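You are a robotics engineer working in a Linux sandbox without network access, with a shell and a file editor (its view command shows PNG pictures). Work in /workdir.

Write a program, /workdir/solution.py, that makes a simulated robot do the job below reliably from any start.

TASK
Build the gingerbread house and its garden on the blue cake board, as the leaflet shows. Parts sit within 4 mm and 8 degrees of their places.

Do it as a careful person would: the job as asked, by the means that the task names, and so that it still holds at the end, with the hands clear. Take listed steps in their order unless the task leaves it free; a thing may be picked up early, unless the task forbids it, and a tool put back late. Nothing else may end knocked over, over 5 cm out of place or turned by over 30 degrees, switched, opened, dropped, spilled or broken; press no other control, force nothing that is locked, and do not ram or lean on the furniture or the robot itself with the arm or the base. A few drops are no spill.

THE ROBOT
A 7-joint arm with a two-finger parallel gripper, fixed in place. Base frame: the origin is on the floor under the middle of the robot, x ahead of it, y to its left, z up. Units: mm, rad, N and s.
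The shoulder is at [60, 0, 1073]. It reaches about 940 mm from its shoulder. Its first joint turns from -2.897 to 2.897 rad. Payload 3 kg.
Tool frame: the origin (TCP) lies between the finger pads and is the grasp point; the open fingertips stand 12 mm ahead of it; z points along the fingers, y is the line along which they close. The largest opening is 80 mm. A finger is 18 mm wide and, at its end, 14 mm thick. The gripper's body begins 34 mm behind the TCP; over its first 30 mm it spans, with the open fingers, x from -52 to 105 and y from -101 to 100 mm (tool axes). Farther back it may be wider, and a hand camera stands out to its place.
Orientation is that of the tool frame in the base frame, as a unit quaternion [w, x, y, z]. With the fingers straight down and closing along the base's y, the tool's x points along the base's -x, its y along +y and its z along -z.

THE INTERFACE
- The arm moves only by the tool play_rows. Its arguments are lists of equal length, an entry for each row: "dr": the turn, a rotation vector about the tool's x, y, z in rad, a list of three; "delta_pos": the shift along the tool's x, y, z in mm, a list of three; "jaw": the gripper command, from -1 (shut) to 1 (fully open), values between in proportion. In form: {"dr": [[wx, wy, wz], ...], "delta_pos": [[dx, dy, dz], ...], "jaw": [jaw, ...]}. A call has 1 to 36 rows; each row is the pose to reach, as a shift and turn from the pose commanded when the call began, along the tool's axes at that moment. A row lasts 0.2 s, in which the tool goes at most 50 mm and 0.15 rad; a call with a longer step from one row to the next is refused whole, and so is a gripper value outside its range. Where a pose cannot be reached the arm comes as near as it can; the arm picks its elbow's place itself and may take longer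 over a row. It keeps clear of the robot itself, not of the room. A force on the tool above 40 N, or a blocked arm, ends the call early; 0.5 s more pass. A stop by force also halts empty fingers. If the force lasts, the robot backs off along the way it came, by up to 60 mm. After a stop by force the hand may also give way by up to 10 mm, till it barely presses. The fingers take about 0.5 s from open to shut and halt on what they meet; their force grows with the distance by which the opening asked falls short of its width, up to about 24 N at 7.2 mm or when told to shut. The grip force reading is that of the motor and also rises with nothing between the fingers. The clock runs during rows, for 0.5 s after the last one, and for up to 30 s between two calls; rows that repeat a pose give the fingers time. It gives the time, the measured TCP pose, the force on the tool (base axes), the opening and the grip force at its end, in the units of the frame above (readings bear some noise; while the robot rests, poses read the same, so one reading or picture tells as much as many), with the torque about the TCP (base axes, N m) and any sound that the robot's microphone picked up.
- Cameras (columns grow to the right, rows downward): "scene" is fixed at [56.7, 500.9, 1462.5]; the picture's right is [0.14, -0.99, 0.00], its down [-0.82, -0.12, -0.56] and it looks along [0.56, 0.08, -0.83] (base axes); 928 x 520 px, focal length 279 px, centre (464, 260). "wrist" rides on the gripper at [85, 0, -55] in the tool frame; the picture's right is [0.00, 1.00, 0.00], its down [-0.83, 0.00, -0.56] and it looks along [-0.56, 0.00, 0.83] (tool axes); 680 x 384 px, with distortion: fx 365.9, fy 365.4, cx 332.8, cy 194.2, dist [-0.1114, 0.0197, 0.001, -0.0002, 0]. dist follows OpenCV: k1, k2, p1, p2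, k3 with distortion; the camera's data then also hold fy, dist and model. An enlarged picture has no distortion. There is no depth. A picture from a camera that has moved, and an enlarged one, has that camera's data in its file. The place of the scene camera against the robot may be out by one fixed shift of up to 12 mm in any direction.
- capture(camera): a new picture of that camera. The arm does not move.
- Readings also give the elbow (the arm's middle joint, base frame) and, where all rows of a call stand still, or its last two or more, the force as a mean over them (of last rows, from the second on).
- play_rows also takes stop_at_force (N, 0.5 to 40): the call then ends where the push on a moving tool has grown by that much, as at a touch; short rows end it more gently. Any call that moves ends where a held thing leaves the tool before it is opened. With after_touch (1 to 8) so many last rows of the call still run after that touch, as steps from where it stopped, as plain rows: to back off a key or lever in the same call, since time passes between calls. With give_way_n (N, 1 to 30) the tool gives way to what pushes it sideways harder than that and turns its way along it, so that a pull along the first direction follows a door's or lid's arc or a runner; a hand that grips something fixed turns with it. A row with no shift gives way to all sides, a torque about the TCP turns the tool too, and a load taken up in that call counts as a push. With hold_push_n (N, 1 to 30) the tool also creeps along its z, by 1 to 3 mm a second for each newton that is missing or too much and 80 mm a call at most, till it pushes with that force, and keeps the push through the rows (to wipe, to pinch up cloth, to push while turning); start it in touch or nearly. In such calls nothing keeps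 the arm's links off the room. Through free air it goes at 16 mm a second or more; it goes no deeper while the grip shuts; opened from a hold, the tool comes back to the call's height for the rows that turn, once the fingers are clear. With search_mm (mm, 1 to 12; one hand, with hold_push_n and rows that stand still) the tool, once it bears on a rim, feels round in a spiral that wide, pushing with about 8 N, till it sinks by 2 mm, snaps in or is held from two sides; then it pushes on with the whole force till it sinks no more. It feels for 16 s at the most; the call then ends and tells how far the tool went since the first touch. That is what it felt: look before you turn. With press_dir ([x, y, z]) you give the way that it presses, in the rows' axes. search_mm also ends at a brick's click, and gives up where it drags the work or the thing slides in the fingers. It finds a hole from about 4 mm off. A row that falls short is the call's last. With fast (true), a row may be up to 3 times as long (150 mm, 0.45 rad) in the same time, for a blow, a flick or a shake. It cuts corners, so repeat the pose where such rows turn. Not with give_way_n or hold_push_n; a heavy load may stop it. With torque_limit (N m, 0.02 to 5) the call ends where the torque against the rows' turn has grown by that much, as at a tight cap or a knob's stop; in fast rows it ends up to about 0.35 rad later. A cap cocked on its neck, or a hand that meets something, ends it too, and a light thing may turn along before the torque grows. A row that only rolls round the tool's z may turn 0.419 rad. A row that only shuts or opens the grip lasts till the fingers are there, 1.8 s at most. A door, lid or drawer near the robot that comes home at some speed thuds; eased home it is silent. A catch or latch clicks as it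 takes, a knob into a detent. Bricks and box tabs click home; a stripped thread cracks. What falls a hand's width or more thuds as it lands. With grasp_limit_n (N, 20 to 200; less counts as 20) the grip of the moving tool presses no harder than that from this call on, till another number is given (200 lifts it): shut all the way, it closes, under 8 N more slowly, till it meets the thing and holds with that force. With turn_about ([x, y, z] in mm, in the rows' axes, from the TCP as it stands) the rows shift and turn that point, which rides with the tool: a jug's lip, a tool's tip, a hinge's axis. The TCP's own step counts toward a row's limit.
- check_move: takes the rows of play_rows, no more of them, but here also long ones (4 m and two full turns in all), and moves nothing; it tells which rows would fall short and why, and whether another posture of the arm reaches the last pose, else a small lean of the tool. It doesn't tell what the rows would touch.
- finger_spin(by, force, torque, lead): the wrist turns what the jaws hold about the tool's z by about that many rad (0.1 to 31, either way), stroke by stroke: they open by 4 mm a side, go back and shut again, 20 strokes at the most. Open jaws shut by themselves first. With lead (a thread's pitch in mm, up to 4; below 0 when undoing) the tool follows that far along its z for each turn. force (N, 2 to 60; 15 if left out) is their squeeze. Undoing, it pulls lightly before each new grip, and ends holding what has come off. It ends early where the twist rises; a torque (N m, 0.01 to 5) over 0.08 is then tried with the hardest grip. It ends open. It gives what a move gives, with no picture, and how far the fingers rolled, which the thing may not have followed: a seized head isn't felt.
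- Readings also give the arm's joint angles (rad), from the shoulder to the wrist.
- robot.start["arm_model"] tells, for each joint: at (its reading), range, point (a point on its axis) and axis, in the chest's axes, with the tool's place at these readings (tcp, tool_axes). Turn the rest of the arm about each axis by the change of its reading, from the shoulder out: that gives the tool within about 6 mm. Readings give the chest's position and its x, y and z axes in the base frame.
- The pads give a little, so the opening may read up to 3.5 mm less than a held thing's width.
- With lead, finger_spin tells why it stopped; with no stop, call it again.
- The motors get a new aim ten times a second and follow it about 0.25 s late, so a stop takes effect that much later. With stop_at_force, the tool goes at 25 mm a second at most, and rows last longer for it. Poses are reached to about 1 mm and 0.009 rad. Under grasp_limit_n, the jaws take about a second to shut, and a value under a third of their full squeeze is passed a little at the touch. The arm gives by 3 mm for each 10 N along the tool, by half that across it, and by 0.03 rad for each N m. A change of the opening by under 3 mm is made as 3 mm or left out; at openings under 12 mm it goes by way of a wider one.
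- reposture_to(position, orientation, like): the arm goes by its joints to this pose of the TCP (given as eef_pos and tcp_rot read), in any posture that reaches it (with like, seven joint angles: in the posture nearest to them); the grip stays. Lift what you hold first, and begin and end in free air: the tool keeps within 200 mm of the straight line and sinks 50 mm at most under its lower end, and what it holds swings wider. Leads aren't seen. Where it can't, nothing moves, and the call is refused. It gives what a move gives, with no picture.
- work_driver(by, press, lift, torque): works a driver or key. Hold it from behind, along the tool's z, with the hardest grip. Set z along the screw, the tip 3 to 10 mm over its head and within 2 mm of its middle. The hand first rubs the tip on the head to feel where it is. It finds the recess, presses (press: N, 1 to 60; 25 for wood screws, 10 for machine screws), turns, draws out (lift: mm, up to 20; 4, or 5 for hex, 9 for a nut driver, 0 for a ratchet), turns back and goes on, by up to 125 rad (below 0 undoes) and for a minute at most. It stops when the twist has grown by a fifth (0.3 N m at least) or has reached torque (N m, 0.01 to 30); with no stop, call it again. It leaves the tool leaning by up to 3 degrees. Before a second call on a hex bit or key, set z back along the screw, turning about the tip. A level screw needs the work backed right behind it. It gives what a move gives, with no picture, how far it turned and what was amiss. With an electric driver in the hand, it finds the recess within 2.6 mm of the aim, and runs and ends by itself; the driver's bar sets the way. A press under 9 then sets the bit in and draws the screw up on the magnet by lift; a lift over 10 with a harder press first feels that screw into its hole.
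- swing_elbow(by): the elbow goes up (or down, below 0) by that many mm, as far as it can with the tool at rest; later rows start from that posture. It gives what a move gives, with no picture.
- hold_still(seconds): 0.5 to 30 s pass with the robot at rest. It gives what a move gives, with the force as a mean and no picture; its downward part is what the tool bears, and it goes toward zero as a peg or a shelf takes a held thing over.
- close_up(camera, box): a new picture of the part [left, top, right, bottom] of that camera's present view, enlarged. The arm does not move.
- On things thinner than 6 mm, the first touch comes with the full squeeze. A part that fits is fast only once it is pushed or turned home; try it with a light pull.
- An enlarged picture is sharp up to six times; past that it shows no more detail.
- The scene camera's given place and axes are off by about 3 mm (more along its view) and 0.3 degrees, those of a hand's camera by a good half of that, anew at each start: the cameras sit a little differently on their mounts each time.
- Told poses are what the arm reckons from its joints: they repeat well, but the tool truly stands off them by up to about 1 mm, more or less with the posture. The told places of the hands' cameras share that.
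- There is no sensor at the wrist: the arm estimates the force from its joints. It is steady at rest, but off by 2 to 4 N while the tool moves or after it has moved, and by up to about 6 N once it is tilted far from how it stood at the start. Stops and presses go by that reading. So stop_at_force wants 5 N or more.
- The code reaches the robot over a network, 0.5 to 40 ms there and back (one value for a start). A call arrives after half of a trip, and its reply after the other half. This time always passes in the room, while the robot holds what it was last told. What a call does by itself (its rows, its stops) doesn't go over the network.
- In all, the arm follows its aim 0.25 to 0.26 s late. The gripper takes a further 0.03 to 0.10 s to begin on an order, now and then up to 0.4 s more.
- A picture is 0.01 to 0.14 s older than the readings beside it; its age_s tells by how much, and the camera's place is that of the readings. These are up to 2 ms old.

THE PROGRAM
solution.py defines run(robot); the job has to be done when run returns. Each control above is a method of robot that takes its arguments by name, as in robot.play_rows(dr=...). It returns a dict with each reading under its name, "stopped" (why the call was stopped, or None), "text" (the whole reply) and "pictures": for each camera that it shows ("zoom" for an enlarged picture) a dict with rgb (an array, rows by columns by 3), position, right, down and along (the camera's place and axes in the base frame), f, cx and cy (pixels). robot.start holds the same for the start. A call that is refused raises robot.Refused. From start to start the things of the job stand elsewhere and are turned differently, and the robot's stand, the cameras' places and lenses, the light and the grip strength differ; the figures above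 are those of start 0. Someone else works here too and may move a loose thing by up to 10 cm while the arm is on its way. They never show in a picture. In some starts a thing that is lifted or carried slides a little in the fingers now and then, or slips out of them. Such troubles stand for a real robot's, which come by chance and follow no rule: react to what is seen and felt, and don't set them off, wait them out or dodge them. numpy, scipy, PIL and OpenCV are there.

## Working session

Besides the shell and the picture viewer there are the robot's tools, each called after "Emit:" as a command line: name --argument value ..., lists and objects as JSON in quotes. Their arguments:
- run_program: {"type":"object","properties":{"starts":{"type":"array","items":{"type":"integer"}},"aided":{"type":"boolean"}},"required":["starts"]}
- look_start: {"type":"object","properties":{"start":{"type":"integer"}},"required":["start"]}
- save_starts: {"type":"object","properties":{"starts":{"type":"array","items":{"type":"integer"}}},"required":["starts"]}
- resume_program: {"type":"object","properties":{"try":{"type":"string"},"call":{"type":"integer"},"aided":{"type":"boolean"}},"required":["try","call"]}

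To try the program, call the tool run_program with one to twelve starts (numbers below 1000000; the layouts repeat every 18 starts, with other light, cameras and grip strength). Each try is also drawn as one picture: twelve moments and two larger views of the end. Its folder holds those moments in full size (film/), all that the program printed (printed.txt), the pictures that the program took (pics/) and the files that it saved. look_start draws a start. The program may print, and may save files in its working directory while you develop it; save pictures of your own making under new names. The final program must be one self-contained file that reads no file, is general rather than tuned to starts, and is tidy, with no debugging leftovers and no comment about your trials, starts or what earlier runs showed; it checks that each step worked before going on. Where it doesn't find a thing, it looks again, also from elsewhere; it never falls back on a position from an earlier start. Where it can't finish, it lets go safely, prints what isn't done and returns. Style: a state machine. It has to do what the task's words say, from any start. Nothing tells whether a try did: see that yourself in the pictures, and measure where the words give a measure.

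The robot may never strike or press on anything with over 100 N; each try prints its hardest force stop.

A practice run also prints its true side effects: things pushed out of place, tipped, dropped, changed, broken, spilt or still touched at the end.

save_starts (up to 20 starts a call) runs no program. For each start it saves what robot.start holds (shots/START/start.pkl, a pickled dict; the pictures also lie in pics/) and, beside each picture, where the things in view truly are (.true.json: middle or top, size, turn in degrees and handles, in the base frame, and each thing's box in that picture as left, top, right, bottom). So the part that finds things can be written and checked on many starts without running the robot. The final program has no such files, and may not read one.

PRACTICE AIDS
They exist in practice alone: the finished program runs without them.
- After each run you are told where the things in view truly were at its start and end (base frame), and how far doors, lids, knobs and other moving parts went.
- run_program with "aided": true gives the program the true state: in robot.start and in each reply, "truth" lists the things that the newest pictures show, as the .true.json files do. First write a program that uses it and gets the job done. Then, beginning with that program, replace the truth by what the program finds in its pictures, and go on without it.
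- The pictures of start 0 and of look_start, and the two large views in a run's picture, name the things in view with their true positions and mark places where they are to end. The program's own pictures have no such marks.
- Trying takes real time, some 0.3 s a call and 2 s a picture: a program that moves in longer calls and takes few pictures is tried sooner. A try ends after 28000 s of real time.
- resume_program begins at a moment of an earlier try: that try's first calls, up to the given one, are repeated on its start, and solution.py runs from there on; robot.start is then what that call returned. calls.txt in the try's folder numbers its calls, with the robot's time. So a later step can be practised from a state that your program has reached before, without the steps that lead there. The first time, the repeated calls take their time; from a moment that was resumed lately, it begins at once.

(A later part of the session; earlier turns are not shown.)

```bash
cd /workdir; cat src/f_table.py
```

```text
# ------------------------------------------------------------------------------ the table

LOOSE_PARTS = ('roof', 'roof', 'chimney', 'orange gumdrop', 'purple gumdrop', 'yellow gumdrop')
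RESTING_LEVELS = (TABLE_TOP + 2, RACK_TOP + 2, RACK_TOP + 12)
LOOSE_LEVELS = (TABLE_TOP + 1.3, TRAY_FLOOR + 1.1)  # from close by, every level looks a little high
SEEN = 0.42     # the support from which a fit is believed

# How far a body's pose may be off, as twists in its own frame.
FLAT = (8, 8, 0, 0, 0, 0.08)
SNUG = (1, 1, 0.2, 0.008, 0.003, 0.02)
SHIFTED = (4, 4, 2, 0.003, 0.003, 0.1)
FREE = (4, 4, 4, 0.1, 0.1, 0.1)


def levelled(T, height):
    return pose((*T[:2, 3], height), Z * heading(T[:3, 0]))


class Table:
    """What stands on the table and where, as far as the pictures have shown it."""

    def __init__(self):
        self.board, self.leaflet = Body(board_shape()), Body(leaflet_shape())
        self.rack, self.tray = Body(rack_shape()), Body(tray_shape())
        self.levels = {self.board: BOARD_TOP, self.leaflet: TABLE_TOP, self.rack: RACK_TOP, self.tray: TABLE_TOP}
        self.parts = [Part(name, self.rack.T @ pose((x, y, 0)), self.rack)
                      for name, (_, _, places) in RACK_SLOTS.items() for x, y in places]
        self.parts += map(Part, LOOSE_PARTS)
        self.bodies = [TABLE, *self.levels, *self.parts]
        self.cloth = np.zeros((0, 3))

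    def riders(self, body):
        return [part for part in self.parts if part.carrier is body]

    def others(self, body):
        return [other for other in self.bodies if other is not body]

    def under(self, point):
        """The board or the rack, if the point is over one of them."""
        bases = [self.board, self.rack]
        return [*bases, None][cast(bases, point + Z * 50, -Z[None])[1][0]]

    def free_to_lift(self, part):
        above = [other for other in self.parts if other is not part]
        return all(clearance(Body(part.shape, shifted(part.T, Z * height)), above, 1) > -2 for height in (8, 20))

    def map_cloth(self, views):
        """Notes the points at which the views show nothing but the bare table cloth."""
        grid = np.mgrid[-760:760:8, -760:760:8, :1].transpose(3, 1, 2, 0)[0] + [*SHOULDER[:2], TABLE_TOP]
        bare = np.zeros(grid.shape[:2], np.uint8)
        for view in views:
            pixels, _ = view.project(grid)
            bare |= view.holds(pixels, 3) & (likeness(tones(view.sample(pixels)), CLOTH) > 0.5)
        self.cloth = grid[cv2.erode(bare, np.ones((3, 3))) > 0]

    def vacant(self, part, seats):
        """The seats that nothing else is near."""
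        others = [body for body in self.bodies if body not in (part, TABLE, self.tray)]
        return [seat for seat in seats
                if clearance(Body(part.shape, seat.T), [body for body in others if body is not seat.base], 13) > 12]

    def beds(self, part, share):
        """Free places on the tray or the cloth for a part that stands (share 0), lies (1), or is let go in between."""
        turns = [pose(turn=np.multiply(share, fall)) for fall in part.kind.falls[:None if share else 1]]
        yaws = [yaw for yaw in ALL_ROUND[::2] if share or yaw < 2 * np.pi / part.kind.symmetry]
        rests = [turned(Z, yaw) @ lying(part.shape, pose(-apply(turn, part.shape.centre) * [1, 1, 0]) @ turn, 0)
                 for turn in turns for yaw in yaws]
        outlines = np.array([apply(rest, part.shape.wires[::3]) for rest in rests]) * [1, 1, 0]
        floor = apply(self.tray.T, np.mgrid[-92:93:8, -136:137:8, 4:5].reshape(3, -1).T)
        flat = KDTree(np.vstack([self.cloth, floor]))
        things = [apply(body.T, body.shape.corners) for body in (self.leaflet, *self.parts) if body is not part]
        room = KDTree(np.vstack(things)).query(flat.data)[0]
        merits = np.minimum(room, 110) - np.abs(np.linalg.norm((flat.data - SHOULDER)[:, :2], axis=1) - 540) / 3
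        spots, beds = [], []
        for spot in flat.data[np.argsort(-merits)[:2500:2]]:
            if len(spots) < 14 and all(np.linalg.norm(spot - other) > 40 for other in spots):
                fitting = flat.query(outlines + spot)[0].max(1) < 6
                if fitting.mean() >= 0.5:
                    spots.append(spot)
                    beds += [shifted(rest, spot) for rest in itertools.compress(rests, fitting)]
        return self.vacant(part, [Seat(part.name, TABLE, inverse(TABLE.T) @ T, [Gate(10, 2)], rim=False, way=T[2, :3],
                                       cost=2 + (gap(T, self.board.T)[0] / 330) ** 4) for T in beds])

    def slots(self, part):
        """The free slots of the rack that a part fits into."""
        length, width, _ = RACK_SLOTS.get(part.name, (np.inf, np.inf, None))
        return self.vacant(part, [Seat(part.name, self.rack, pose((x, y, 0)), [Gate(11, 4.5)])
                                  for half_x, half_y, places in RACK_SLOTS.values()
                                  if half_x >= length and half_y >= width for x, y in places])

    def parking(self, part):
        """Free places where a part can stand for a while."""
        return self.slots(part) + self.beds(part, 0.2 * (part.fallen and part.kind.stout))

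    def locate(self, body, views, middle, within):
        """Searches the views for an upright body within a distance of a point; tells whether it is there."""
        group = [body, *self.riders(body)]
        known = [other for other in self.bodies if other not in group]
        yaws = np.linspace(-np.pi, np.pi, 100)
        if body is self.leaflet:
            yaws = bearing(middle) - np.pi / 2 + yaws / 4.5
        rests = [pose(Z * self.levels.get(body, TABLE_TOP + 2), Z * yaw) for yaw in yaws]
        spread = FLAT if body in self.levels else (5, 5, 2, 0, 0, 0.1)
        found = [(0, body.T)]
        for merit, body.T in Clues(group, views, known, middle, within).search(rests):
            support = fit(body, views, known, spread, np.clip(body.shape.radius / 7, 6, 20), group[1:])
            if support > SEEN:
                found.append((support * merit, body.T))
        body.T = max(found, key=lambda pair: pair[0])[1]
        return len(found) > 1

    def sightings(self, part, views, middle, within):
        """Poses in which a part may stand or lie within a distance of a point."""
        found = []
        for turns in ([0 * X], [90 * X], [35 * X, 60 * X], [90 * Y, 180 * X]):
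            rests = [lying(part.shape, pose(turn=rad(turn)), level) for turn in turns for level in RESTING_LEVELS]
            found += [T for _, T in search([part], rests, views, self.others(part), middle, within, wanted=2)]
        return found

    def identify(self, part, views, guesses):
        """Puts a part where the views bear out one of the guesses best; tells whether they bear out any.

        A pose that keeps to its guess, and one that is upright, get the benefit of the doubt;
        one that runs into other things does not."""
        found = [(SEEN, part.T)]
        fits = ((FREE, 7, 0.04),) if part.kind.squat else ((SNUG, 3, 0.07), (SHIFTED, 7, 0.04), (FREE, 9, 0))
        for guess in guesses:
            for spread, reach, credit in fits:
                part.T = guess
                support = fit(part, views, self.bodies, spread, reach)
                overlap = max(-clearance(part, self.others(part), 1) - 2.5, 0)
                found.append((support + credit - 0.06 * part.fallen - 0.1 * overlap, part.T))
        support, part.T = max(found, key=lambda pair: pair[0])
        T = part.T
        # A fit that was held back by its guess gets farther from where it ended.
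        while SEEN < support < 0.75 and (gain := fit(part, views, self.bodies, FREE, 7) - support) > 0.05:
            support, T = support + gain, part.T
        if part.kind.symmetry > 2:
            T = T @ turned(Z, heading(T[2]) - np.pi / 2)    # a round part's x is kept level
        part.put(T, self.under(apply(T, part.shape.centre)))
        return support > SEEN

    def follow(self, body, views, reach=4):
        """Refits the board, the rack or the tray; tells whether it is where it was taken to be."""
        before = body.T = levelled(body.T, self.levels[body])
        spread = (reach / 2, reach / 2, 0.5, 0.001, 0.001, reach / 300)
        if fit(body, views, self.bodies, spread, reach, self.riders(body)) < SEEN:
            body.T = before
            return False
        return True

    def refit(self, part, views, spread, reach):
        """Refits a part; tells whether it is where it was taken to be."""
        before = part.T
        if fit(part, views, self.bodies, spread, reach) < SEEN:
            part.T = before
            return False
        return True

    def refit_loose(self, part, views):
        """Refits a loose part, which stands level unless it rests on a rim."""
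        if not self.refit(part, views, (3, 3, 2, 0.06, 0.06, 0.08), 6):
            return False
        free = part.T
        part.T = levelled(free, min(LOOSE_LEVELS, key=lambda level: abs(level - free[2, 3])))
        distance, angle = gap(part.T, free)
        if distance > 3 or angle > 0.07 or not self.refit(part, views, (1, 1, 0.5, 0.003, 0.003, 0.04), 3):
            part.T = free
        return True

    def refit_held(self, part, squash, views, pads):
        """Refits the part in the fingers if it has clearly slid or swung between the pads."""
        shape = part.shape.squashed(inverse(part.T) @ pads, squash)

        def attempt(slide, spread):
            body = Body(shape, shifted(part.T, -Z * slide))
            return fit(body, views, self.others(part), spread, 4, frame=pads), body.T

        as_held, _ = attempt(0, (0.05, 0.1, 0.05, 0.0005, 0.0005, 0.0005))
        swung = (0.5, 0.25, 1.5, part.kind.rock, 0.03, 0.004)
        support, T = max((attempt(slide, swung) for slide in (0, -4, 4, 8, 12)),
                         key=lambda found: found[0] - 0.004 * gap(part.T, found[1])[0])
        if support > max(as_held + 0.06, 0.6):
            part.T = T
```

```bash
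cd /workdir; cat src/a_geometry.py src/b_shapes.py
```

```text
"""Builds the gingerbread house and its garden on the cake board, in the leaflet's order.

Every thing is known by its shape, and found by fitting that shape to the pictures of
the hand's camera. Lengths are in mm and angles in rad; a pose is a 4 x 4 matrix.
"""
import functools
import heapq
import itertools
from dataclasses import dataclass, replace

import cv2
import numpy as np
from scipy.spatial import KDTree
from scipy.spatial.distance import cdist
from scipy.spatial.transform import Rotation

# ---------------------------------------------------------------------------- geometry

X, Y, Z = np.eye(3)
rad = np.radians


def pose(position=(0, 0, 0), turn=(0, 0, 0)):
    """The pose with this position and this rotation vector or matrix."""
    T = np.eye(4)
    turn = np.asarray(turn, float)
    T[:3, :3] = turn if turn.ndim == 2 else Rotation.from_rotvec(turn).as_matrix()
    T[:3, 3] = position
    return T


def turned(axis, angle):
    return pose(turn=np.multiply(axis, angle))


def inverse(T):
    return pose(-T[:3, :3].T @ T[:3, 3], T[:3, :3].T)


def apply(T, points):
    return np.asarray(points, float) @ T[:3, :3].T + T[:3, 3]


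def shifted(T, shift):
    """The pose T moved along the base's axes."""
    return pose(shift) @ T


def twist(T):
    return np.r_[T[:3, 3], Rotation.from_matrix(T[:3, :3]).as_rotvec()]


def squared(T):
    """The pose T without the rounding errors that its axes have gathered."""
    return pose(*np.split(twist(T), 2))


def gap(A, B):
    """The distance and the angle between two poses."""
    step = twist(inverse(A) @ B)
    return np.linalg.norm(step[:3]), np.linalg.norm(step[3:])


def between(A, B, share):
    step = twist(inverse(A) @ B) * share
    return A @ pose(step[:3], step[3:])


def heading(vector):
    return np.arctan2(vector[1], vector[0])


def wrapped(angle):
    return (angle + np.pi) % (2 * np.pi) - np.pi


def unit(vectors):
    return vectors / np.maximum(np.linalg.norm(vectors, axis=-1, keepdims=True), 1e-9)


class Solid:
    """A convex solid of one material, spanned by two rings with equally many corners."""

    def __init__(self, first, second, material):
        first, second = np.asarray(first, float), np.asarray(second, float)
        self.material = material
        self.corners = np.vstack([first, second])
        first_next, second_next = np.roll(first, -1, 0), np.roll(second, -1, 0)
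        normals = unit(np.vstack([np.cross(second_next - first, second - first_next),
                                  np.cross(first, first_next).sum(0),
                                  np.cross(second, second_next).sum(0)]))
        anchors = np.vstack([first, first[0], second[0]])
        normals *= np.sign(((anchors - self.corners.mean(0)) * normals).sum(1))[:, None]
        self.planes = np.c_[normals, (normals * anchors).sum(1)]
        sides, caps = normals[:-2], np.repeat(normals[-2:, None], len(first), 1)
        # An edge is its two ends and the normals of the two faces that meet in it.
        self.edges = np.vstack([np.stack([first, first_next, sides, caps[0]], 1),
                                np.stack([second, second_next, sides, caps[1]], 1),
                                np.stack([first, second, sides, np.roll(sides, 1, 0)], 1)])


def slab(outline, y0, y1, material):
    """A convex outline in x and z, drawn out along y."""
    return Solid([(x, y0, z) for x, z in outline], [(x, y1, z) for x, z in outline], material)


def block(x0, x1, y0, y1, z0, z1, material):
    return slab([(x0, z0), (x1, z0), (x1, z1), (x0, z1)], y0, y1, material)


def mirrored(outline):
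    return [(-x, z) for x, z in outline]


def symmetric(half):
    """The whole outline of a right half that is given from the bottom up."""
    return list(half) + [(-x, z) for x, z in half[::-1] if x]


def lathed(profile, material, sides=16):
    """A convex body of revolution from its (radius, z) profile."""
    angles = np.arange(sides) * 2 * np.pi / sides
    rings = [np.c_[r * np.cos(angles), r * np.sin(angles), np.full(sides, z)] for r, z in profile]
    return [Solid(a, b, material) for a, b in zip(rings, rings[1:])]


def bead(start, end, height, chamfer):
    """The cross-section of a rail: upright sides under a chamfered top."""
    inset, drop = chamfer
    return [(start, 0), (end, 0), (end, height - drop), (end - inset, height),
            (start + inset, height), (start, height - drop)]


def rail(x0, x1, y0, y1, height, chamfer, material):
    """A straight rail that runs along the longer side of its footprint."""
    if y1 - y0 > x1 - x0:
        return slab(bead(x0, x1, height, chamfer), y0, y1, material)
    section = bead(y0, y1, height, chamfer)
    return Solid([(x0, y, z) for y, z in section], [(x1, y, z) for y, z in section], material)


def socket(x, y, half_x, half_y, width, height, chamfer, material):
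    """Four rails round a rectangular opening."""
    return ([rail(x - half_x, x + half_x, y0, y0 + width, height, chamfer, material)
             for y0 in (y - half_y - width, y + half_y)]
            + [rail(x0, x0 + width, y - half_y - width, y + half_y + width, height, chamfer, material)
               for x0 in (x - half_x - width, x + half_x)])


def collar(x, y, inner, outer, height, chamfer, material, sides=16):
    """A rail bent into a ring."""
    section = bead(inner, outer, height, chamfer)
    cuts = [[(x + r * np.cos(a), y + r * np.sin(a), z) for r, z in section]
            for a in np.linspace(0, 2 * np.pi, sides + 1)]
    return [Solid(a, b, material) for a, b in zip(cuts, cuts[1:])]


def piping(strokes, half_thickness):
    """Icing lines on both faces of a flat part: the ends and the face's normal of each piece."""
    return [[(a[0], side * half_thickness, a[1]), (b[0], side * half_thickness, b[1]), side * Y]
            for side in (-1, 1) for stroke in strokes for a, b in zip(stroke, stroke[1:])]


def arc(x, z, radius, start, end, pieces):
    return [(x + radius * np.cos(a), z + radius * np.sin(a)) for a in np.linspace(start, end, pieces + 1)]


def window(x, z, half_x, half_z):
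    return ([[(x - half_x, z + k * half_z), (x + half_x, z + k * half_z)] for k in (-1, 0, 1)]
            + [[(x + k * half_x, z - half_z), (x + k * half_x, z + half_z)] for k in (-1, 0, 1)])


def along_pieces(pieces, spacing):
    """Points at about equal spacing on straight pieces: the piece and the share of its length."""
    lengths = np.linalg.norm(pieces[:, 1] - pieces[:, 0], axis=1)
    marks = np.arange(spacing / 2, lengths.sum(), spacing)
    ends = np.cumsum(lengths)
    piece = np.searchsorted(ends, marks)
    margin = np.minimum(0.5, 0.8 / lengths[piece])
    return piece, np.clip(1 - (ends[piece] - marks) / lengths[piece], margin, 1 - margin)


class Shape:
    """A union of convex solids, with the icing lines that are drawn on it."""

    def __init__(self, solids, lines=()):
        self.solids = solids
        self.planes = np.tile([0.0, 0.0, 0.0, 1e6], (len(solids), max(len(s.planes) for s in solids), 1))
        for planes, solid in zip(self.planes, solids):
            planes[:len(solid.planes)] = solid.planes
        self.centres = np.array([(s.corners.min(0) + s.corners.max(0)) / 2 for s in solids])
        self.radii = np.array([np.linalg.norm(s.corners - c, axis=1).max() for s, c in zip(solids, self.centres)])
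        self.materials = np.array([s.material for s in solids])
        self.edges = np.vstack([s.edges for s in solids])
        self.lines = np.array(lines, float).reshape(-1, 3, 3)
        self.corners = np.vstack([s.corners for s in solids])
        self.centre, self.half = (self.corners.min(0) + self.corners.max(0)) / 2, np.ptp(self.corners, axis=0) / 2
        self.radius = np.linalg.norm(self.corners - self.centre, axis=1).max()

    def wires(self):
        """Points all along the edges."""
        piece, share = along_pieces(self.edges, 3.0)
        starts, ends = self.edges[piece, 0], self.edges[piece, 1]
        points = np.vstack([self.corners, starts + share[:, None] * (ends - starts)])
        return points[np.unique(np.round(points / 1.5), axis=0, return_index=True)[1]]

    def squashed(self, frame, share):
        """The shape pressed to a share of its width along a frame's y."""
        M = frame @ np.diag([1, share, 1, 1]) @ inverse(frame)
        return Shape([Solid(*np.split(apply(M, s.corners), 2), s.material) for s in self.solids],
                     [(*apply(M, line[:2]), line[2]) for line in self.lines])

    def distance(self, points, limit):
        """How near the points come to the solids, up to the limit; below 0 is inside."""
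        points = points[(np.abs(points - self.centre) < self.half + limit).all(1)]
        if not len(points):
            return limit
        point, solid = np.nonzero(cdist(points, self.centres) < self.radii + limit)
        outside = np.einsum('ijk,ik->ij', self.planes[solid, :, :3], points[point]) - self.planes[solid, :, 3]
        return outside.max(1).min(initial=limit)

    def meet(self, origin, rays):
        """Where unit rays from one origin enter the solids: ray, distance, material, normal."""
        offsets = self.centres - origin
        ray, solid = np.nonzero((offsets ** 2).sum(1) - (rays @ offsets.T) ** 2 < self.radii ** 2)
        room = (self.planes[..., 3] - self.planes[..., :3] @ origin)[solid]
        rate = np.einsum('ijk,ik->ij', self.planes[solid, :, :3], rays[ray]) + 1e-12
        reach = room / rate
        entries = np.where(rate < 0, reach, -np.inf)
        face = entries.argmax(1)
        entry = entries[np.arange(len(face)), face]
        hit = (entry > 0) & (entry < np.where(rate > 0, reach, np.inf).min(1))
        return ray[hit], entry[hit], self.materials[solid[hit]], self.planes[solid[hit], face[hit], :3]


def lying(shape, turn, level):
    """The pose at the origin in which a shape, so turned, rests on a level."""
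    return pose((0, 0, level - apply(turn, shape.corners)[:, 2].min())) @ turn


NOWHERE = pose((0, 0, -5000))


class Body:
    """A shape at a pose. A body that stands on a carrier goes along when that is moved."""

    def __init__(self, shape, T=NOWHERE, carrier=None):
        self.shape = shape
        self.put(T, carrier)

    def put(self, T, carrier):
        self.carrier = carrier
        self.T = T

    @property
    def T(self):
        return self.carrier.T @ self.local if self.carrier else self.local

    @T.setter
    def T(self, T):
        self.local = inverse(self.carrier.T) @ T if self.carrier else T

    @property
    def centre(self):
        return apply(self.T, self.shape.centre)

    @property
    def found(self):
        return bool(self.T[2, 3] > 0)


def clearance(body, others, limit):
    """The narrowest gap between a body and the others, up to the limit."""
    least, centre, back = limit, body.centre, inverse(body.T)
    for other in others:
        if np.linalg.norm(other.centre - centre) < body.shape.radius + other.shape.radius + limit:
            T = back @ other.T
            least = min(least, other.shape.distance(apply(inverse(T), body.shape.corners), limit))
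            if (np.abs(apply(T, other.shape.centre) - body.shape.centre)
                    < body.shape.half + np.abs(T[:3, :3]) @ other.shape.half + limit).all():
                least = min(least, body.shape.distance(apply(T, other.shape.wires), limit))
    return least


def cast(bodies, origin, rays):
    """What each unit ray meets first: distance, index of the body, material and normal."""
    depth, owner = np.full(len(rays), np.inf), np.full(len(rays), -1)
    material, normal = np.full(len(rays), -1), np.zeros((len(rays), 3))
    for index, body in enumerate(bodies):
        offset = body.centre - origin
        near = np.flatnonzero(offset @ offset - (rays @ offset) ** 2 < body.shape.radius ** 2)
        if not len(near):
            continue
        R = body.T[:3, :3]
        ray, entry, stuff, facing = body.shape.meet(apply(inverse(body.T), origin), rays[near] @ R)
        order = np.argsort(-entry)
        order = order[entry[order] < depth[near[ray[order]]]]
        ray = near[ray[order]]
        depth[ray], owner[ray], material[ray], normal[ray] = entry[order], index, stuff[order], facing[order] @ R.T
    return depth, owner, material, normal


# ------------------------------------------------------------------------------ the kit
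# A part's origin is the middle of its foot; x runs along it and y through it.

(WHITE, BLUE, GINGER, WOOD, DARK_GREEN, PALE_GREEN, PINK, CHOCOLATE, RED, YELLOW, PURPLE, ORANGE,
 CLOTH, CREAM, BLACK, STEEL, CANDY) = range(17)

TABLE_TOP = 740.0
BOARD_TOP = TABLE_TOP + 14
RACK_TOP = TABLE_TOP + 10
TRAY_FLOOR = TABLE_TOP + 4
EAVE, RIDGE = (66.5, 53.1), (0, 105)    # the ends of a gable's slope

# Places on the board; x runs along the house's front and y to its back.
HOUSE_Y, DOOR_Y = 40.5, -21.2
TREES = [(-107.5, -24.9), (107.5, -24.9)]
GUMDROPS = [(-46.2, -52.1), (0, -56.1), (46.2, -52.1)]
FENCES = [(-78.4, -92.25), (78.4, -92.25)]
STICKS = [(-24.1, -92.2), (24.1, -92.2)]


def board_shape():
    chamfer, solids = (2, 2), [block(-145, 145, -115, 115, -14, 0, BLUE)]
    solids += socket(0, HOUSE_Y, 55.6, 45.6, 6, 12.5, chamfer, WHITE)
    solids += socket(0, HOUSE_Y, 41.9, 31.9, 6, 12.5, chamfer, WHITE)
    solids += socket(0, DOOR_Y, 15.8, 4.0, 6, 9.4, chamfer, WHITE)
    for x, y in TREES:
        solids += [rail(x - 9.3, x + 9.3, y0, y0 + 6, 10.5, chamfer, WHITE) for y0 in (y - 32.7, y + 26.7)]
        solids += [rail(x0, x0 + 6, y0, y0 + 21.9, 10.5, chamfer, WHITE)
                   for x0 in (x - 9.35, x + 3.35) for y0 in (y - 26.6, y + 4.7)]
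    for x, y in FENCES:
        solids += socket(x, y, 30.8, 3.85, 6, 9.4, chamfer, WHITE)
    for x, y in STICKS:
        solids += collar(x, y, 6.5, 11.4, 15.3, (1.5, 2), WHITE)
    for x, y in GUMDROPS:
        solids += collar(x, y, 11.1, 14.8, 6.8, (1.25, 1.5), WHITE)
    return Shape(solids)


def gable_shape():
    hook = [(66.7, 43.9), (76.8, 56.5), (71.7, 60), EAVE]
    outlines = [symmetric([(54.75, 0), (54.75, 41)]), symmetric([(54.75, 41), hook[0], EAVE, RIDGE]),
                hook, mirrored(hook)]
    strokes = [[(-52.75, 58.3), (0, 99.85), (52.75, 58.3)], arc(0, 74.8, 9, 0, 2 * np.pi, 12),
               *window(-35, 35.7, 8, 10), *window(35, 35.7, 8, 10)]
    return Shape([slab(outline, -3.5, 3.5, GINGER) for outline in outlines], piping(strokes, 3.85))


def wall_shape():
    return Shape([block(-37, 37, -3.5, 3.5, 0, 58, GINGER)], piping(window(0, 31.5, 13, 10), 3.7))


def door_shape():
    outline = [(-14.7, 0), (14.7, 0)] + arc(0, 32.15, 14.7, 0, np.pi, 8)
    strokes = [arc(0, 31.8, 11.1, 0, np.pi, 6), [(0, 10), (0, 35)]]
    return Shape([slab(outline, -3.5, 3.5, CHOCOLATE)], piping(strokes, 3.5))


def roof_shape():
    """A roof panel, lying flat; its x points to the eave."""
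    solids = [block(-41.35, 41.35, -60, 60, 0, 6.1, GINGER), block(-4.2, 20.8, -13.6, 13.6, 6.1, 24.8, GINGER),
              block(-6.2, 23, -15.15, 15.15, 24.8, 25.9, WHITE)]
    rows = [[(x + 7 * abs(np.sin(np.pi * k / 4)), 4 * k - 56, 6.95) for k in range(29)]
            for x in np.arange(-33.9, 30, 15)]
    return Shape(solids, [(a, b, Z) for row in rows for a, b in zip(row, row[1:])])


def chimney_shape():
    leg = [(0, 15), (20.8, 0), (20.8, 16.3), (13.75, 21.6), (0, 21.6)]
    solids = [slab(outline, -12.8, 12.8, RED)
              for outline in (leg, mirrored(leg), symmetric([(13.75, 21.6), (13.75, 43)]))]
    return Shape(solids + [block(-15, 15, -13.9, 13.9, 43, 45.3, WHITE)],
                 piping([[(-11, z), (11, z)] for z in (27, 34)], 13))


def tree_shape(whole, halves, material):
    """A slotted tree, from the outlines of its whole tiers and of the right halves of its slit ones."""
    outlines = [symmetric(half) for half in whole] + halves + [mirrored(half) for half in halves]
    strokes = [[(side * 7.2, z), (side * x, z - 3)] for side in (-1, 1)
               for x, z in ((22, 16.6), (18, 33.5), (14, 53))]
    return Shape([slab(outline, -3, 3, material) for outline in outlines], piping(strokes, 2.8))


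def dark_tree_shape():
    return tree_shape([[(26, 0), (26, 10.8), (16.75, 28.3)], [(21.7, 28.3), (19, 34.1)]],
                      [[(3.7, 34.1), (19, 34.1), (12, 48.5), (3.7, 48.5)],
                       [(3.7, 48.5), (16.75, 48.5), (9.35, 70), (3.7, 70)]], DARK_GREEN)


def pale_tree_shape():
    return tree_shape([[(18.4, 36), (12, 48.5)], [(16.75, 48.5), (9.35, 70), (2.2, 78)]],
                      [[(3.7, 0), (26, 0), (26, 10.8), (16.75, 28.3), (3.7, 28.3)],
                       [(3.7, 28.3), (21.7, 28.3), (18.4, 36), (3.7, 36)]], PALE_GREEN)


def gumdrop_shape(material):
    return Shape(lathed([(10, 0), (10, 13), (8.3, 17.8), (4.5, 21.1)], material))


def fence_shape():
    half = 29.85 / 4
    pickets = half * np.array([-3, -1, 1, 3])
    solids = [slab([(x - half, 0), (x + half, 0), (x + half, 30.4), (x, 34.8), (x - half, 30.4)], -3.5, 3.5, PINK)
              for x in pickets]
    return Shape(solids, piping([[(-27, 20.5), (27, 20.5)]] + [[(x, 9), (x, 29)] for x in pickets], 4))


def stick_shape():
    return Shape(lathed([(4.6, 0), (6, 1.5), (6, 54.5), (4.6, 56)], CANDY))


# The rack's slots, from the door's: for each kind of part their half length, half width and places.
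RACK_SLOTS = {
    'gable': (57, 5.1, [(-68, 212), (-108, 265)]),
    'wall': (39.1, 5.1, [(-32, 159), (-144, 159)]),
    'door': (17, 5.1, [(0, 0)]),
    'dark tree': (27.9, 4.7, [(-78, 53), (-168, 53)]),
    'pale tree': (27.9, 4.7, [(-78, 106), (-168, 106)]),
    'fence': (32, 5.1, [(-78, 0), (-168, 0)]),
    'candy stick': (7.1, 7.1, [(0, 53), (0, 106)]),
}


def rack_shape():
    solids = [block(-212.65, 36.55, -24.85, 294.4, -10, 0, WOOD)]
    for half_x, half_y, places in RACK_SLOTS.values():
        for x, y in places:
            solids += (collar(x, y, half_x, 12.1, 12.1, (1.5, 2), WOOD, 12) if half_x == half_y
                       else socket(x, y, half_x, half_y, 5, 10.6, (1.5, 2), WOOD))
    return Shape(solids)


def tray_shape():
    rim = [(0, 0), (2, 0), (8, 9.5), (6.5, 12), (3, 12), (0, 4)]
    mitres = [[(x * (105.5 + out), y * (149.5 + out), z) for out, z in rim]
              for x, y in ((1, 1), (-1, 1), (-1, -1), (1, -1), (1, 1))]
    return Shape([block(-106, 106, -150, 150, 0, 4, CREAM)]
                 + [Solid(a, b, STEEL) for a, b in zip(mitres, mitres[1:])])


def leaflet_shape():
    """The sheet leans back from its foot; the blue plan is printed in its lower right corner."""
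    lean = turned(X, -rad(29))

    def sheet(x0, x1, z0, z1, y, material):
        faces = [apply(lean, [(x0, at, z0), (x1, at, z0), (x1, at, z1), (x0, at, z1)]) for at in (y, 3)]
        return Solid(*faces, material)
    return Shape([sheet(-211, 211, 0, 303, 0, WHITE), sheet(107, 195, 11, 80, -0.1, BLUE)])


@functools.cache
def hand_shape(opening):
    """The gripper with its camera and the wrist, in the tool frame."""
    def ring(half_x, y0, y1, z):
        return [(-half_x, y0, z), (half_x, y0, z), (half_x, y1, z), (-half_x, y1, z)]

    solids = [Solid(ring(19, -101, 101, -34), ring(26, -101, 101, -70), STEEL),
              block(-31, 31, -101, 101, -110, -70, STEEL), block(-52, -28, -26, 26, -82, -46, STEEL),
              block(-46, 46, -88, 46, -152, -100, STEEL), block(-62, 62, -62, 62, -290, -152, STEEL),
              slab([(95, -50), (111, -69), (91, -84), (77, -64)], -13, 13, BLACK),
              slab([(30, -88), (80, -66), (88, -80), (30, -102)], -6, 6, BLACK)]
    for side in (-1, 1):
        y = side * (opening / 2 + np.array([0, 10, 14.5, 6, 15, 26]))
        solids += [Solid(ring(9, y[0], y[1], 12), ring(9, y[0], y[1], -6), BLACK),
                   Solid(ring(9, y[1], y[2], 12), ring(9, y[1], y[2], -6), STEEL),
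                   Solid(ring(9, y[3], y[2], -6), ring(10.5, y[4], y[5], -24), STEEL),
                   Solid(ring(10.5, y[4], y[5], -24), ring(10.5, y[4], y[5], -34), STEEL)]
    return Shape(solids)
```

```bash
cd /workdir; cat src/c_vision.py
```

```text
# ------------------------------------------------------------------------------ vision

# The tone of each material in white light.
TONES = np.float32([
    (4.80, 0.00, 0.00), (4.55, -0.42, -0.04), (4.05, 1.00, -0.02), (4.30, 0.56, -0.06),
    (3.75, -0.06, -0.45), (4.15, 0.37, -0.51), (4.40, 0.39, 0.23), (3.60, 0.48, 0.02),
    (3.85, 1.16, 0.42), (4.40, 1.48, -0.61), (4.25, -0.20, 0.65), (4.30, 1.58, -0.18),
    (4.60, 0.02, -0.14), (4.85, 0.17, -0.03), (3.65, 0.00, 0.00), (4.65, -0.02, 0.00), (4.80, 0.00, 0.00)])
TO_TONES = np.float32([[1 / 3, 1, 0.5], [1 / 3, 0, -1], [1 / 3, -1, 0.5]])
TONE_WEIGHTS = np.float32([
    np.linalg.inv(np.diag([0.55, 0.1, 0.04]) ** 2 + np.outer(hue, hue) * 0.17 ** 2 + np.eye(3) * (hue @ hue) * 0.04 ** 2)
    for hue in TONES * [0, 1, 1]])
TABLE = Body(Shape([block(-600, 1500, -600, 1500, -100, 0, CLOTH)]), pose((0, 0, TABLE_TOP)))
CHANCE = np.random.default_rng(0)


def tones(rgb):
    """Log brightness and two log colour ratios; shade changes only the first."""
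    return np.log(np.asarray(rgb, np.float32) + 6) @ TO_TONES


def likeness(seen, material, slack=1.7):
    """How well tones agree with the colour of a material, from 0 to 1."""
    off = seen - TONES[material]
    return np.exp(-0.5 * ((off[..., None, :] @ TONE_WEIGHTS[material])[..., 0, :] * off).sum(-1) / slack ** 2)


class View:
    """A picture without distortion, the pose of the camera, and the hand as it stood."""

    def __init__(self, picture, hand, correction=np.eye(4), gains=(1, 1, 1)):
        axes = Rotation.from_matrix(np.c_[picture['right'], picture['down'], picture['along']])
        self.told = pose(picture['position'], axes.as_matrix())
        self.hand = hand
        self.focal = picture['f']
        self.middle = np.array([picture['cx'], picture['cy']])
        self.rgb = picture['rgb']
        self.size = np.array(self.rgb.shape[1::-1])
        self.adjust(correction, gains)

    def adjust(self, correction, gains):
        self.T = self.told @ correction
        self.smooth = cv2.GaussianBlur(self.rgb.astype(np.float32), (0, 0), 0.7) * np.float32(gains)

    @property
    def origin(self):
        return self.T[:3, 3]

    def project(self, points):
        """The pixels of points of the base frame, and their depths."""
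        local = (points - self.origin) @ self.T[:3, :3]
        depth = np.maximum(local[..., 2], 1e-3)
        return self.middle + self.focal * local[..., :2] / depth[..., None], depth

    def rays(self, pixels):
        flat = (pixels - self.middle) / self.focal
        return unit(np.c_[flat, np.ones(len(flat))]) @ self.T[:3, :3].T

    def on_level(self, pixels, height):
        """The points at this height that the pixels show."""
        rays = self.rays(pixels)
        return self.origin + rays * ((height - self.origin[2]) / np.minimum(rays[:, 2], -1e-3))[:, None]

    def holds(self, pixels, margin=0):
        return ((pixels > margin) & (pixels < self.size - margin)).all(-1)

    def sample(self, pixels):
        grid = np.float32(pixels - 0.5)
        return cv2.remap(self.smooth, grid[..., 0], grid[..., 1], cv2.INTER_LINEAR, borderMode=cv2.BORDER_REPLICATE)

    def compare(self, bodies, step):
        """A grid of pixels, the tones seen there, and the material and the distance that should be there."""
        grid = np.mgrid[step // 2:self.size[1]:step, step // 2:self.size[0]:step][::-1].transpose(1, 2, 0) + 0.5
        depth, _, material, _ = cast([self.hand, *bodies], self.origin, self.rays(grid.reshape(-1, 2)))
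        without_icing = cv2.erode(self.smooth, np.ones((3, 3)))[step // 2::step, step // 2::step]
        return grid, tones(without_icing), material.reshape(grid.shape[:2]), depth.reshape(grid.shape[:2])


class Marks:
    """The points of a body's edges and icing lines that a view should show, each with the
    places across it at which the picture does show such an edge or line."""

    CHOICES = 5

    def __init__(self, view, body, others, reach, count=700):
        self.view, self.body = view, body
        shape, bodies = body.shape, [body, view.hand] + [other for other in others if other is not body]
        eye = apply(inverse(body.T), view.origin)
        facing = np.einsum('ijk,ik->ij', shape.edges[:, 2:], unit(eye - shape.edges[:, 0]))
        sharp = (shape.edges[:, 2] * shape.edges[:, 3]).sum(1) < 0.6
        grounded = (shape.edges[:, :2, 2] == 0).all(1)
        edges = np.flatnonzero((facing.max(1) > 0) & ((facing.min(1) <= 0) | sharp | grounded))
        lines = np.flatnonzero((shape.lines[:, 2] * unit(eye - shape.lines[:, 0])).sum(1) > 0.3)
        self.source = np.r_[edges, len(shape.edges) + lines]
        pieces = np.vstack([shape.edges[edges, :2], shape.lines[lines, :2]])
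        total = np.linalg.norm(pieces[:, 1] - pieces[:, 0], axis=1).sum()
        piece, share = along_pieces(pieces, max(0.7, total / (2.5 * count)))
        course = pieces[piece, 1] - pieces[piece, 0]
        points = pieces[piece, 0] + share[:, None] * course
        pixels, depth = view.project(apply(body.T, points))
        tangents = view.project(apply(body.T, points + 0.1 * unit(course)))[0] - pixels
        scale = depth / view.focal
        kept = np.flatnonzero(view.holds(pixels, 5) & (np.linalg.norm(tangents, axis=1) * scale > 0.015))
        normals = unit(tangents[kept]) @ np.array([[0, 1], [-1, 0]])
        aside = normals * (0.35 / scale[kept])[:, None]
        spots = np.vstack([pixels[kept], pixels[kept] - aside, pixels[kept] + aside])
        met, owner, material, normal = (a.reshape(3, len(kept), *a.shape[1:])
                                        for a in cast(bodies, view.origin, view.rays(spots)))
        distance = np.linalg.norm(points[kept] - eye, axis=1)
        is_line = piece[kept] >= len(edges)
        differ = material[1] != material[2]
        folded = ((normal[1] * normal[2]).sum(1) < 0.6) | (np.abs(np.minimum(met[1], 1e4) - np.minimum(met[2], 1e4)) > 6)
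        own = (owner[1:] == 0).any(0) & (met[1:].max(0) > distance - 3)
        shown = (met[0] > distance - 0.4) & np.where(is_line, (owner == 0).all(0), own & (differ | folded))
        kept, normals = kept[shown], normals[shown]
        self.source, self.share = self.source[piece[kept]], share[kept]
        self.points, self.pixels, self.normals, self.scale = points[kept], pixels[kept], normals, scale[kept]
        self.is_line, self.sides = is_line[shown], material[1:, shown]
        self.own_side = (owner[1:] == 0)[:, shown]
        self.weights = np.where(self.is_line | differ[shown], 1.0, 0.25)
        # The marks of one edge share its error, so a long edge tells little more than a short one.
        self.shares = 1 / (1 + np.bincount(self.source)[self.source] / 15) if len(kept) else np.zeros(0)
        self.outward = (self.own_side[0] * 1.0 - self.own_side[1]) * ~self.is_line
        self.offsets, self.qualities = self._candidates(reach)

    def __len__(self):
        return len(self.points)

    def _edge_quality(self, before, after, sides):
        """How well the tones on the two sides of each place suit an edge between these materials."""
        (first, second), own = sides[..., None], self.own_side[..., None]
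        weigh = np.float32([0.5, 1, 1])
        step, expected = (after - before) * weigh, (TONES[second] - TONES[first]) * weigh
        height, extent = np.linalg.norm(step, axis=-1), np.linalg.norm(expected, axis=-1)
        known = (first != second) & (np.minimum(first, second) >= 0)
        agreement = np.clip((unit(step) * unit(expected)).sum(-1), 0, 1) ** 2
        as_expected = known * agreement * np.clip(height / np.maximum(0.5 * extent, 0.08), 0, 1)
        inside = (own[0] * likeness(before, first) + own[1] * likeness(after, second)) / np.maximum(own.sum(0), 1)
        outside = np.where(own[0], likeness(after, first), likeness(before, second))
        anyhow = np.where(first == second, np.clip(height / 0.08, 0, 1) * np.sqrt(outside),
                          np.clip(height / 0.25, 0, 1) * (1 - 0.8 * outside) * np.where(known, 0.5, 0.9))
        return np.sqrt(inside) * np.maximum(as_expected, anyhow)

    def _candidates(self, reach):
        """For each point, the best offsets along its normal in mm, and their qualities."""
        if not len(self):
            return np.zeros((2, 0, self.CHOICES))
        stride = np.maximum(0.8, 0.12 / self.scale)
        half = int(np.clip(reach / np.median(stride * self.scale), 4, 90))
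        steps = np.arange(-half - 12, half + 13)
        pixels = self.pixels[:, None] + self.normals[:, None] * (stride[:, None] * steps)[..., None]
        tangents = self.normals[:, None, ::-1] * [1.5, -1.5]
        colours = sum(self.view.sample(pixels + k * tangents) for k in (-1, 0, 1)) / 3
        profile = tones(colours)
        rows, inner = np.arange(len(self))[:, None], np.arange(11, len(steps) - 11)[None]

        def at(shift, values=profile):
            return values[rows, inner + shift]

        before, after = (at(-2) + at(-3) + at(-4)) / 3, (at(2) + at(3) + at(4)) / 3
        quality = self._edge_quality(before, after, self.sides)
        if CANDY in self.sides:
            on_stripe = self._edge_quality(before, after, np.where(self.sides == CANDY, RED, self.sides))
            quality = np.maximum(quality, on_stripe)
        slope = np.linalg.norm(at(1, colours) + at(2, colours) - at(-1, colours) - at(-2, colours), axis=-1)

        width = np.clip(np.round(1.7 / (stride * self.scale)), 2, 11).astype(int)[:, None]
        core = (at(0) + at(width // 3) + at(-(width // 3)) + at(width // 2) + at(-(width // 2)))[..., 0] / 5
        flanks, first = (at(width), at(-width)), self.sides[0][:, None]
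        ridge = core - np.maximum(flanks[0][..., 0], flanks[1][..., 0])
        icing = np.clip(ridge / np.where(first == PINK, 0.08, 0.3), 0, 1) \
            * np.sqrt(np.maximum(likeness(flanks[0], first), likeness(flanks[1], first)))
        quality = np.where(self.is_line[:, None], icing, quality)
        slope = np.where(self.is_line[:, None], core - (flanks[0] + flanks[1])[..., 0] / 2, slope)

        left, middle, right = slope[:, :-2], slope[:, 1:-1], slope[:, 2:]
        peaks = (middle >= left) & (middle > right) & self.view.holds(pixels[:, 12:-12], 3)
        quality = quality[:, 1:-1] * peaks
        places = steps[12:-12] + np.clip(0.5 * (right - left) / np.maximum(2 * middle - left - right, 1e-6), -1, 1)
        best = np.argsort(-quality, axis=1)[:, :self.CHOICES]
        return places[rows, best] * (stride * self.scale)[:, None], quality[rows, best]

    def rates(self, pivot):
        """How far each point moves across its edge for a small twist of the body about the pivot."""
        points = apply(self.body.T, self.points)
        local = apply(inverse(self.view.T), points)
        across = np.c_[self.normals, -(self.normals * local[:, :2]).sum(1) / local[:, 2]]
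        across = across @ self.view.T[:3, :3].T @ pivot[:3, :3]
        return np.c_[across, np.cross(apply(inverse(pivot), points), across)]


class Evidence:
    """The marks of several bodies and views, to be explained by one small change."""

    def __init__(self, marks):
        self.offsets = np.vstack([m.offsets for m in marks])
        self.weights = np.concatenate([m.weights for m in marks])
        self.qualities = np.vstack([m.qualities for m in marks]) * self.weights[:, None]
        self.shares = np.concatenate([m.shares for m in marks])
        self.blur = 0.6 * np.concatenate([m.scale for m in marks])

    def agreement(self, moves, tolerance):
        """How well each candidate of each mark agrees with these moves of the marks."""
        misses = (self.offsets - moves[..., None]) / np.hypot(tolerance, self.blur)[:, None]
        return self.qualities * np.exp(-0.5 * misses ** 2)

    def explain(self, rates, spread, spent, reach):
        """The change that explains the marks best, given its usual spread and how much of it is spent."""
        change = np.zeros(len(spread))
        if reach > 2.5:
            stride = np.minimum(spread, 0.5 * reach / np.sqrt((rates ** 2).mean(0) + 1e-12))
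            tries = CHANCE.normal(size=(500, len(spread))) * stride * np.linspace(0, 1, 500)[:, None] ** 0.3
            gains = [self.agreement(rates @ attempt, reach / 7).max(1).sum() for attempt in tries]
            change = tries[np.argmax(gains - 0.5 * (((tries + spent) / spread) ** 2).sum(1))]
        rows = np.arange(len(rates))
        for tolerance in np.geomspace(max(reach / 5, 0.5), max(reach / 15, 0.3), 7):
            agreement = self.agreement(rates @ change, tolerance)
            best = agreement.argmax(1)
            weighted = rates.T * agreement[rows, best] * self.shares / (2 * (tolerance ** 2 + self.blur ** 2))
            change = np.linalg.solve(weighted @ rates + np.diag(spread ** -2.0),
                                     weighted @ self.offsets[rows, best] - spent / spread ** 2)
        return change

    def support(self, moves):
        """The share of the marks that the pictures bear out."""
        return np.minimum(self.agreement(moves, 0.6).max(1) / 0.5, self.weights).sum() / (self.weights.sum() + 5)


def fit(body, views, others, spread, reach, riders=(), frame=None):
    """Moves a body to where the views show it and its riders, and tells how well they bear it out.

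    spread is the usual error of its pose as a twist in the frame, by default its own;
    reach is how far its edges may be off."""
    # The seventh unknown is how much fatter than its shape the body looks.
    spread = np.r_[np.maximum(spread, 1e-6), 0.3]
    frame = body.T if frame is None else frame
    anchor, spent = inverse(body.T) @ frame, np.zeros(7)
    while True:
        marks = [Marks(view, shown, [*others, body, *riders], reach, 700 if shown is body else 100)
                 for view in views for shown in (body, *riders)]
        if sum(map(len, marks)) < 8:
            return 0.0
        pivot, evidence = body.T @ anchor, Evidence(marks)
        rates = np.vstack([np.c_[m.rates(pivot), m.outward] for m in marks])
        change = evidence.explain(rates, spread, spent, reach)
        body.T = squared(pivot @ pose(change[:3], change[3:6]) @ inverse(anchor))
        spent[:6] = twist(inverse(frame) @ body.T @ anchor)
        if reach <= 2.5:
            return evidence.support(rates @ change)
        reach = max(reach / 2.5, 2)


def calibrate(board, views, others):
    """Fits the board and the camera's seat on the hand together; returns the camera's correction."""
    spread = np.r_[5, 5, 0.02, [3] * 3, [0.006] * 3, np.tile([0.4] * 3 + [0.001] * 3, len(views))]
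    spent = np.zeros(len(spread))
    for reach in (8, 5, 3, 2, 2):
        marks = [Marks(view, board, others, reach, 500) for view in views]
        blocks = []
        for index, m in enumerate(marks):
            own = np.zeros((len(m), len(views), 6))
            own[:, index] = -m.rates(m.view.T)
            blocks.append(np.c_[m.rates(board.T)[:, [0, 1, 5]], own[:, index], own.reshape(len(m), 6 * len(views))])
        change = Evidence(marks).explain(np.vstack(blocks), spread, spent, reach)
        spent += change
        board.T = board.T @ pose((*change[:2], 0), Z * change[2])
        correction = pose(spent[3:6], spent[6:9])
        for view, wobble in zip(views, spent[9:].reshape(-1, 6)):
            view.T = view.told @ correction @ pose(wobble[:3], wobble[3:])
    return correction


def white_balance(board, views):
    """The gains of red, green and blue that give the board its usual tone."""
    seen = np.vstack([seen[material == BLUE] for _, seen, material, _ in (view.compare([board], 6) for view in views)])
    return np.exp((TONES[BLUE] - np.median(seen, 0)) @ np.linalg.inv(TO_TONES))


def probes(bodies, count=400):
    """Points all over a group of bodies, in the first one's frame, with the way they face and their material."""
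    back = inverse(bodies[0].T)
    group = [Body(body.shape, back @ body.T) for body in bodies]
    corners = np.vstack([apply(body.T, body.shape.corners) for body in group])
    found = []
    for way in unit(np.array([way for way in itertools.product((-1, 0, 1), repeat=3) if any(way)], float)):
        origin = corners.mean(0) + 2000 * way
        rays = unit(CHANCE.uniform(corners.min(0), corners.max(0), (500, 3)) - origin)
        depth, _, material, normal = cast(group, origin, rays)
        hit = material >= 0
        found.append(np.c_[origin + rays[hit] * depth[hit, None], unit(normal[hit] + way), material[hit]])
    found = np.vstack(found)
    materials = found[:, 6].astype(int)
    share = np.bincount(materials)[materials] ** -0.6
    chosen = CHANCE.choice(len(found), count, False, share / share.sum())
    return found[chosen, :3], found[chosen, 3:6], materials[chosen]


class Clues:
    """The colours of a group of bodies, as far as the views show them near a point and the known bodies do not
    explain them."""

    STEP = 2

    def __init__(self, group, views, known, middle, within):
        self.shape, self.views = group[0].shape, views
        self.points, self.ways, materials = probes(group)
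        self.kinds, self.kind = np.unique(materials, return_inverse=True)
        self.grids, self.gains, self.depths = zip(*(self._chart(view, known, middle, within) for view in views))

    def _chart(self, view, known, middle, within):
        grid, seen, material, depth = view.compare(known, self.STEP)
        explained = np.maximum(likeness(seen, material) * (material >= 0), 0.25)
        gains = np.array([likeness(seen, kind, 1.3) - explained for kind in self.kinds])
        if list(self.kinds) == [CANDY]:
            # Much else is white too; a candy stick is told by the red stripes that go with it.
            stripes = np.maximum(likeness(seen, RED), likeness(seen, PINK)) - explained
            patch = np.ones([round(16 * view.focal / np.linalg.norm(view.origin - middle) / self.STEP)] * 2)
            both = np.minimum(cv2.dilate(gains[0], patch), cv2.dilate(stripes, patch))
            gains[0] = np.minimum(2 * np.minimum(np.maximum(gains[0], stripes), both), 0.75)
        ground = view.on_level(grid.reshape(-1, 2), RACK_TOP).reshape(seen.shape)
        return grid, np.minimum(gains, np.linalg.norm((ground - middle)[..., :2], axis=-1) < within), depth

    def scores(self, poses):
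        """How much the group would explain in each of the poses, and how much of it would show."""
        turns = poses[:, :3, :3].transpose(0, 2, 1)
        spots, facing = self.points @ turns + poses[:, None, :3, 3], self.ways @ turns
        total, showing = 0, 0
        for view, gains, depth in zip(self.views, self.gains, self.depths):
            pixels, distance = view.project(spots)[0], np.linalg.norm(view.origin - spots, axis=-1)
            column, row = np.moveaxis(np.clip(pixels, 0, view.size - 2).astype(int) // self.STEP, -1, 0)
            shown = view.holds(pixels, 2) & (distance < depth[row, column] + 8)
            frontal = shown * np.maximum((facing * (view.origin - spots)).sum(-1) / distance, 0) ** 2
            total, showing = total + (frontal * gains[self.kind, row, column]).mean(1), showing + frontal.mean(1)
        return total, showing

    def _first_tries(self, rests, count):
        """Batches of poses, each of which lays one probe on a pixel of its colour."""
        for view, grid, gains in zip(self.views, self.grids, self.gains):
            for index in np.flatnonzero((gains > 0.3).any((1, 2)) & (self.kinds != WHITE)):
                poses = CHANCE.choice(rests, count)
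                points = CHANCE.choice(self.points[self.kind == index], count)
                offsets = np.einsum('ijk,ik->ij', poses[:, :3, :3], points) + poses[:, :3, 3]
                spots = view.on_level(CHANCE.choice(grid[gains[index] > 0.3], count), offsets[:, 2])
                poses[:, :3, 3] += spots - offsets
                yield poses

    def _distinct(self, poses, scores, wanted):
        """The indices of the best poses that are unlike each other."""
        centres, chosen = poses[:, :3, :3] @ self.shape.centre + poses[:, :3, 3], []
        for index in np.argsort(-scores):
            apart = np.linalg.norm(centres[chosen] - centres[index], axis=1) > self.shape.radius / 2
            if (apart | ((poses[chosen, :3, :3] * poses[index, :3, :3]).sum((1, 2)) < 2.6)).all():
                chosen.append(index)
            if len(chosen) == wanted:
                break
        return chosen

    def search(self, rests, tumbling=False, wanted=4):
        """The poses that explain the most, each with a merit of 1 at the most.

        They come from the rests, poses at the origin, by shifts and turns on the level, or by any if tumbling."""
        batches = list(self._first_tries(np.array(rests), 500))
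        if not batches:
            return []
        poses, scores = np.vstack(batches), np.concatenate([self.scores(batch)[0] for batch in batches])
        poses = poses[self._distinct(poses, scores, 3 * wanted)]
        spread = np.repeat([self.shape.radius, 1.5], 3) * [1, 1, tumbling / 2, tumbling, tumbling, 1]
        for stride in np.geomspace(0.25, 0.015, 24 if tumbling else 10):
            steps = CHANCE.normal(size=(24 * len(poses), 6)) * spread * stride
            steps[::24] = 0
            near = np.repeat(poses, 24, 0)
            centres = near[:, :3, :3] @ self.shape.centre + near[:, :3, 3] + steps[:, :3]
            near[:, :3, :3] = Rotation.from_rotvec(steps[:, 3:]).as_matrix() @ near[:, :3, :3]
            near[:, :3, 3] = centres - near[:, :3, :3] @ self.shape.centre
            scores = self.scores(near)[0].reshape(-1, 24)
            poses, scores = near[24 * np.arange(len(poses)) + scores.argmax(1)], scores.max(1)
        return [(merit, poses[index]) for index in self._distinct(poses, scores, wanted)
                for merit in [1 - 0.5 * (scores.max() - scores[index]) / max(scores.max(), 0.02)]]
```

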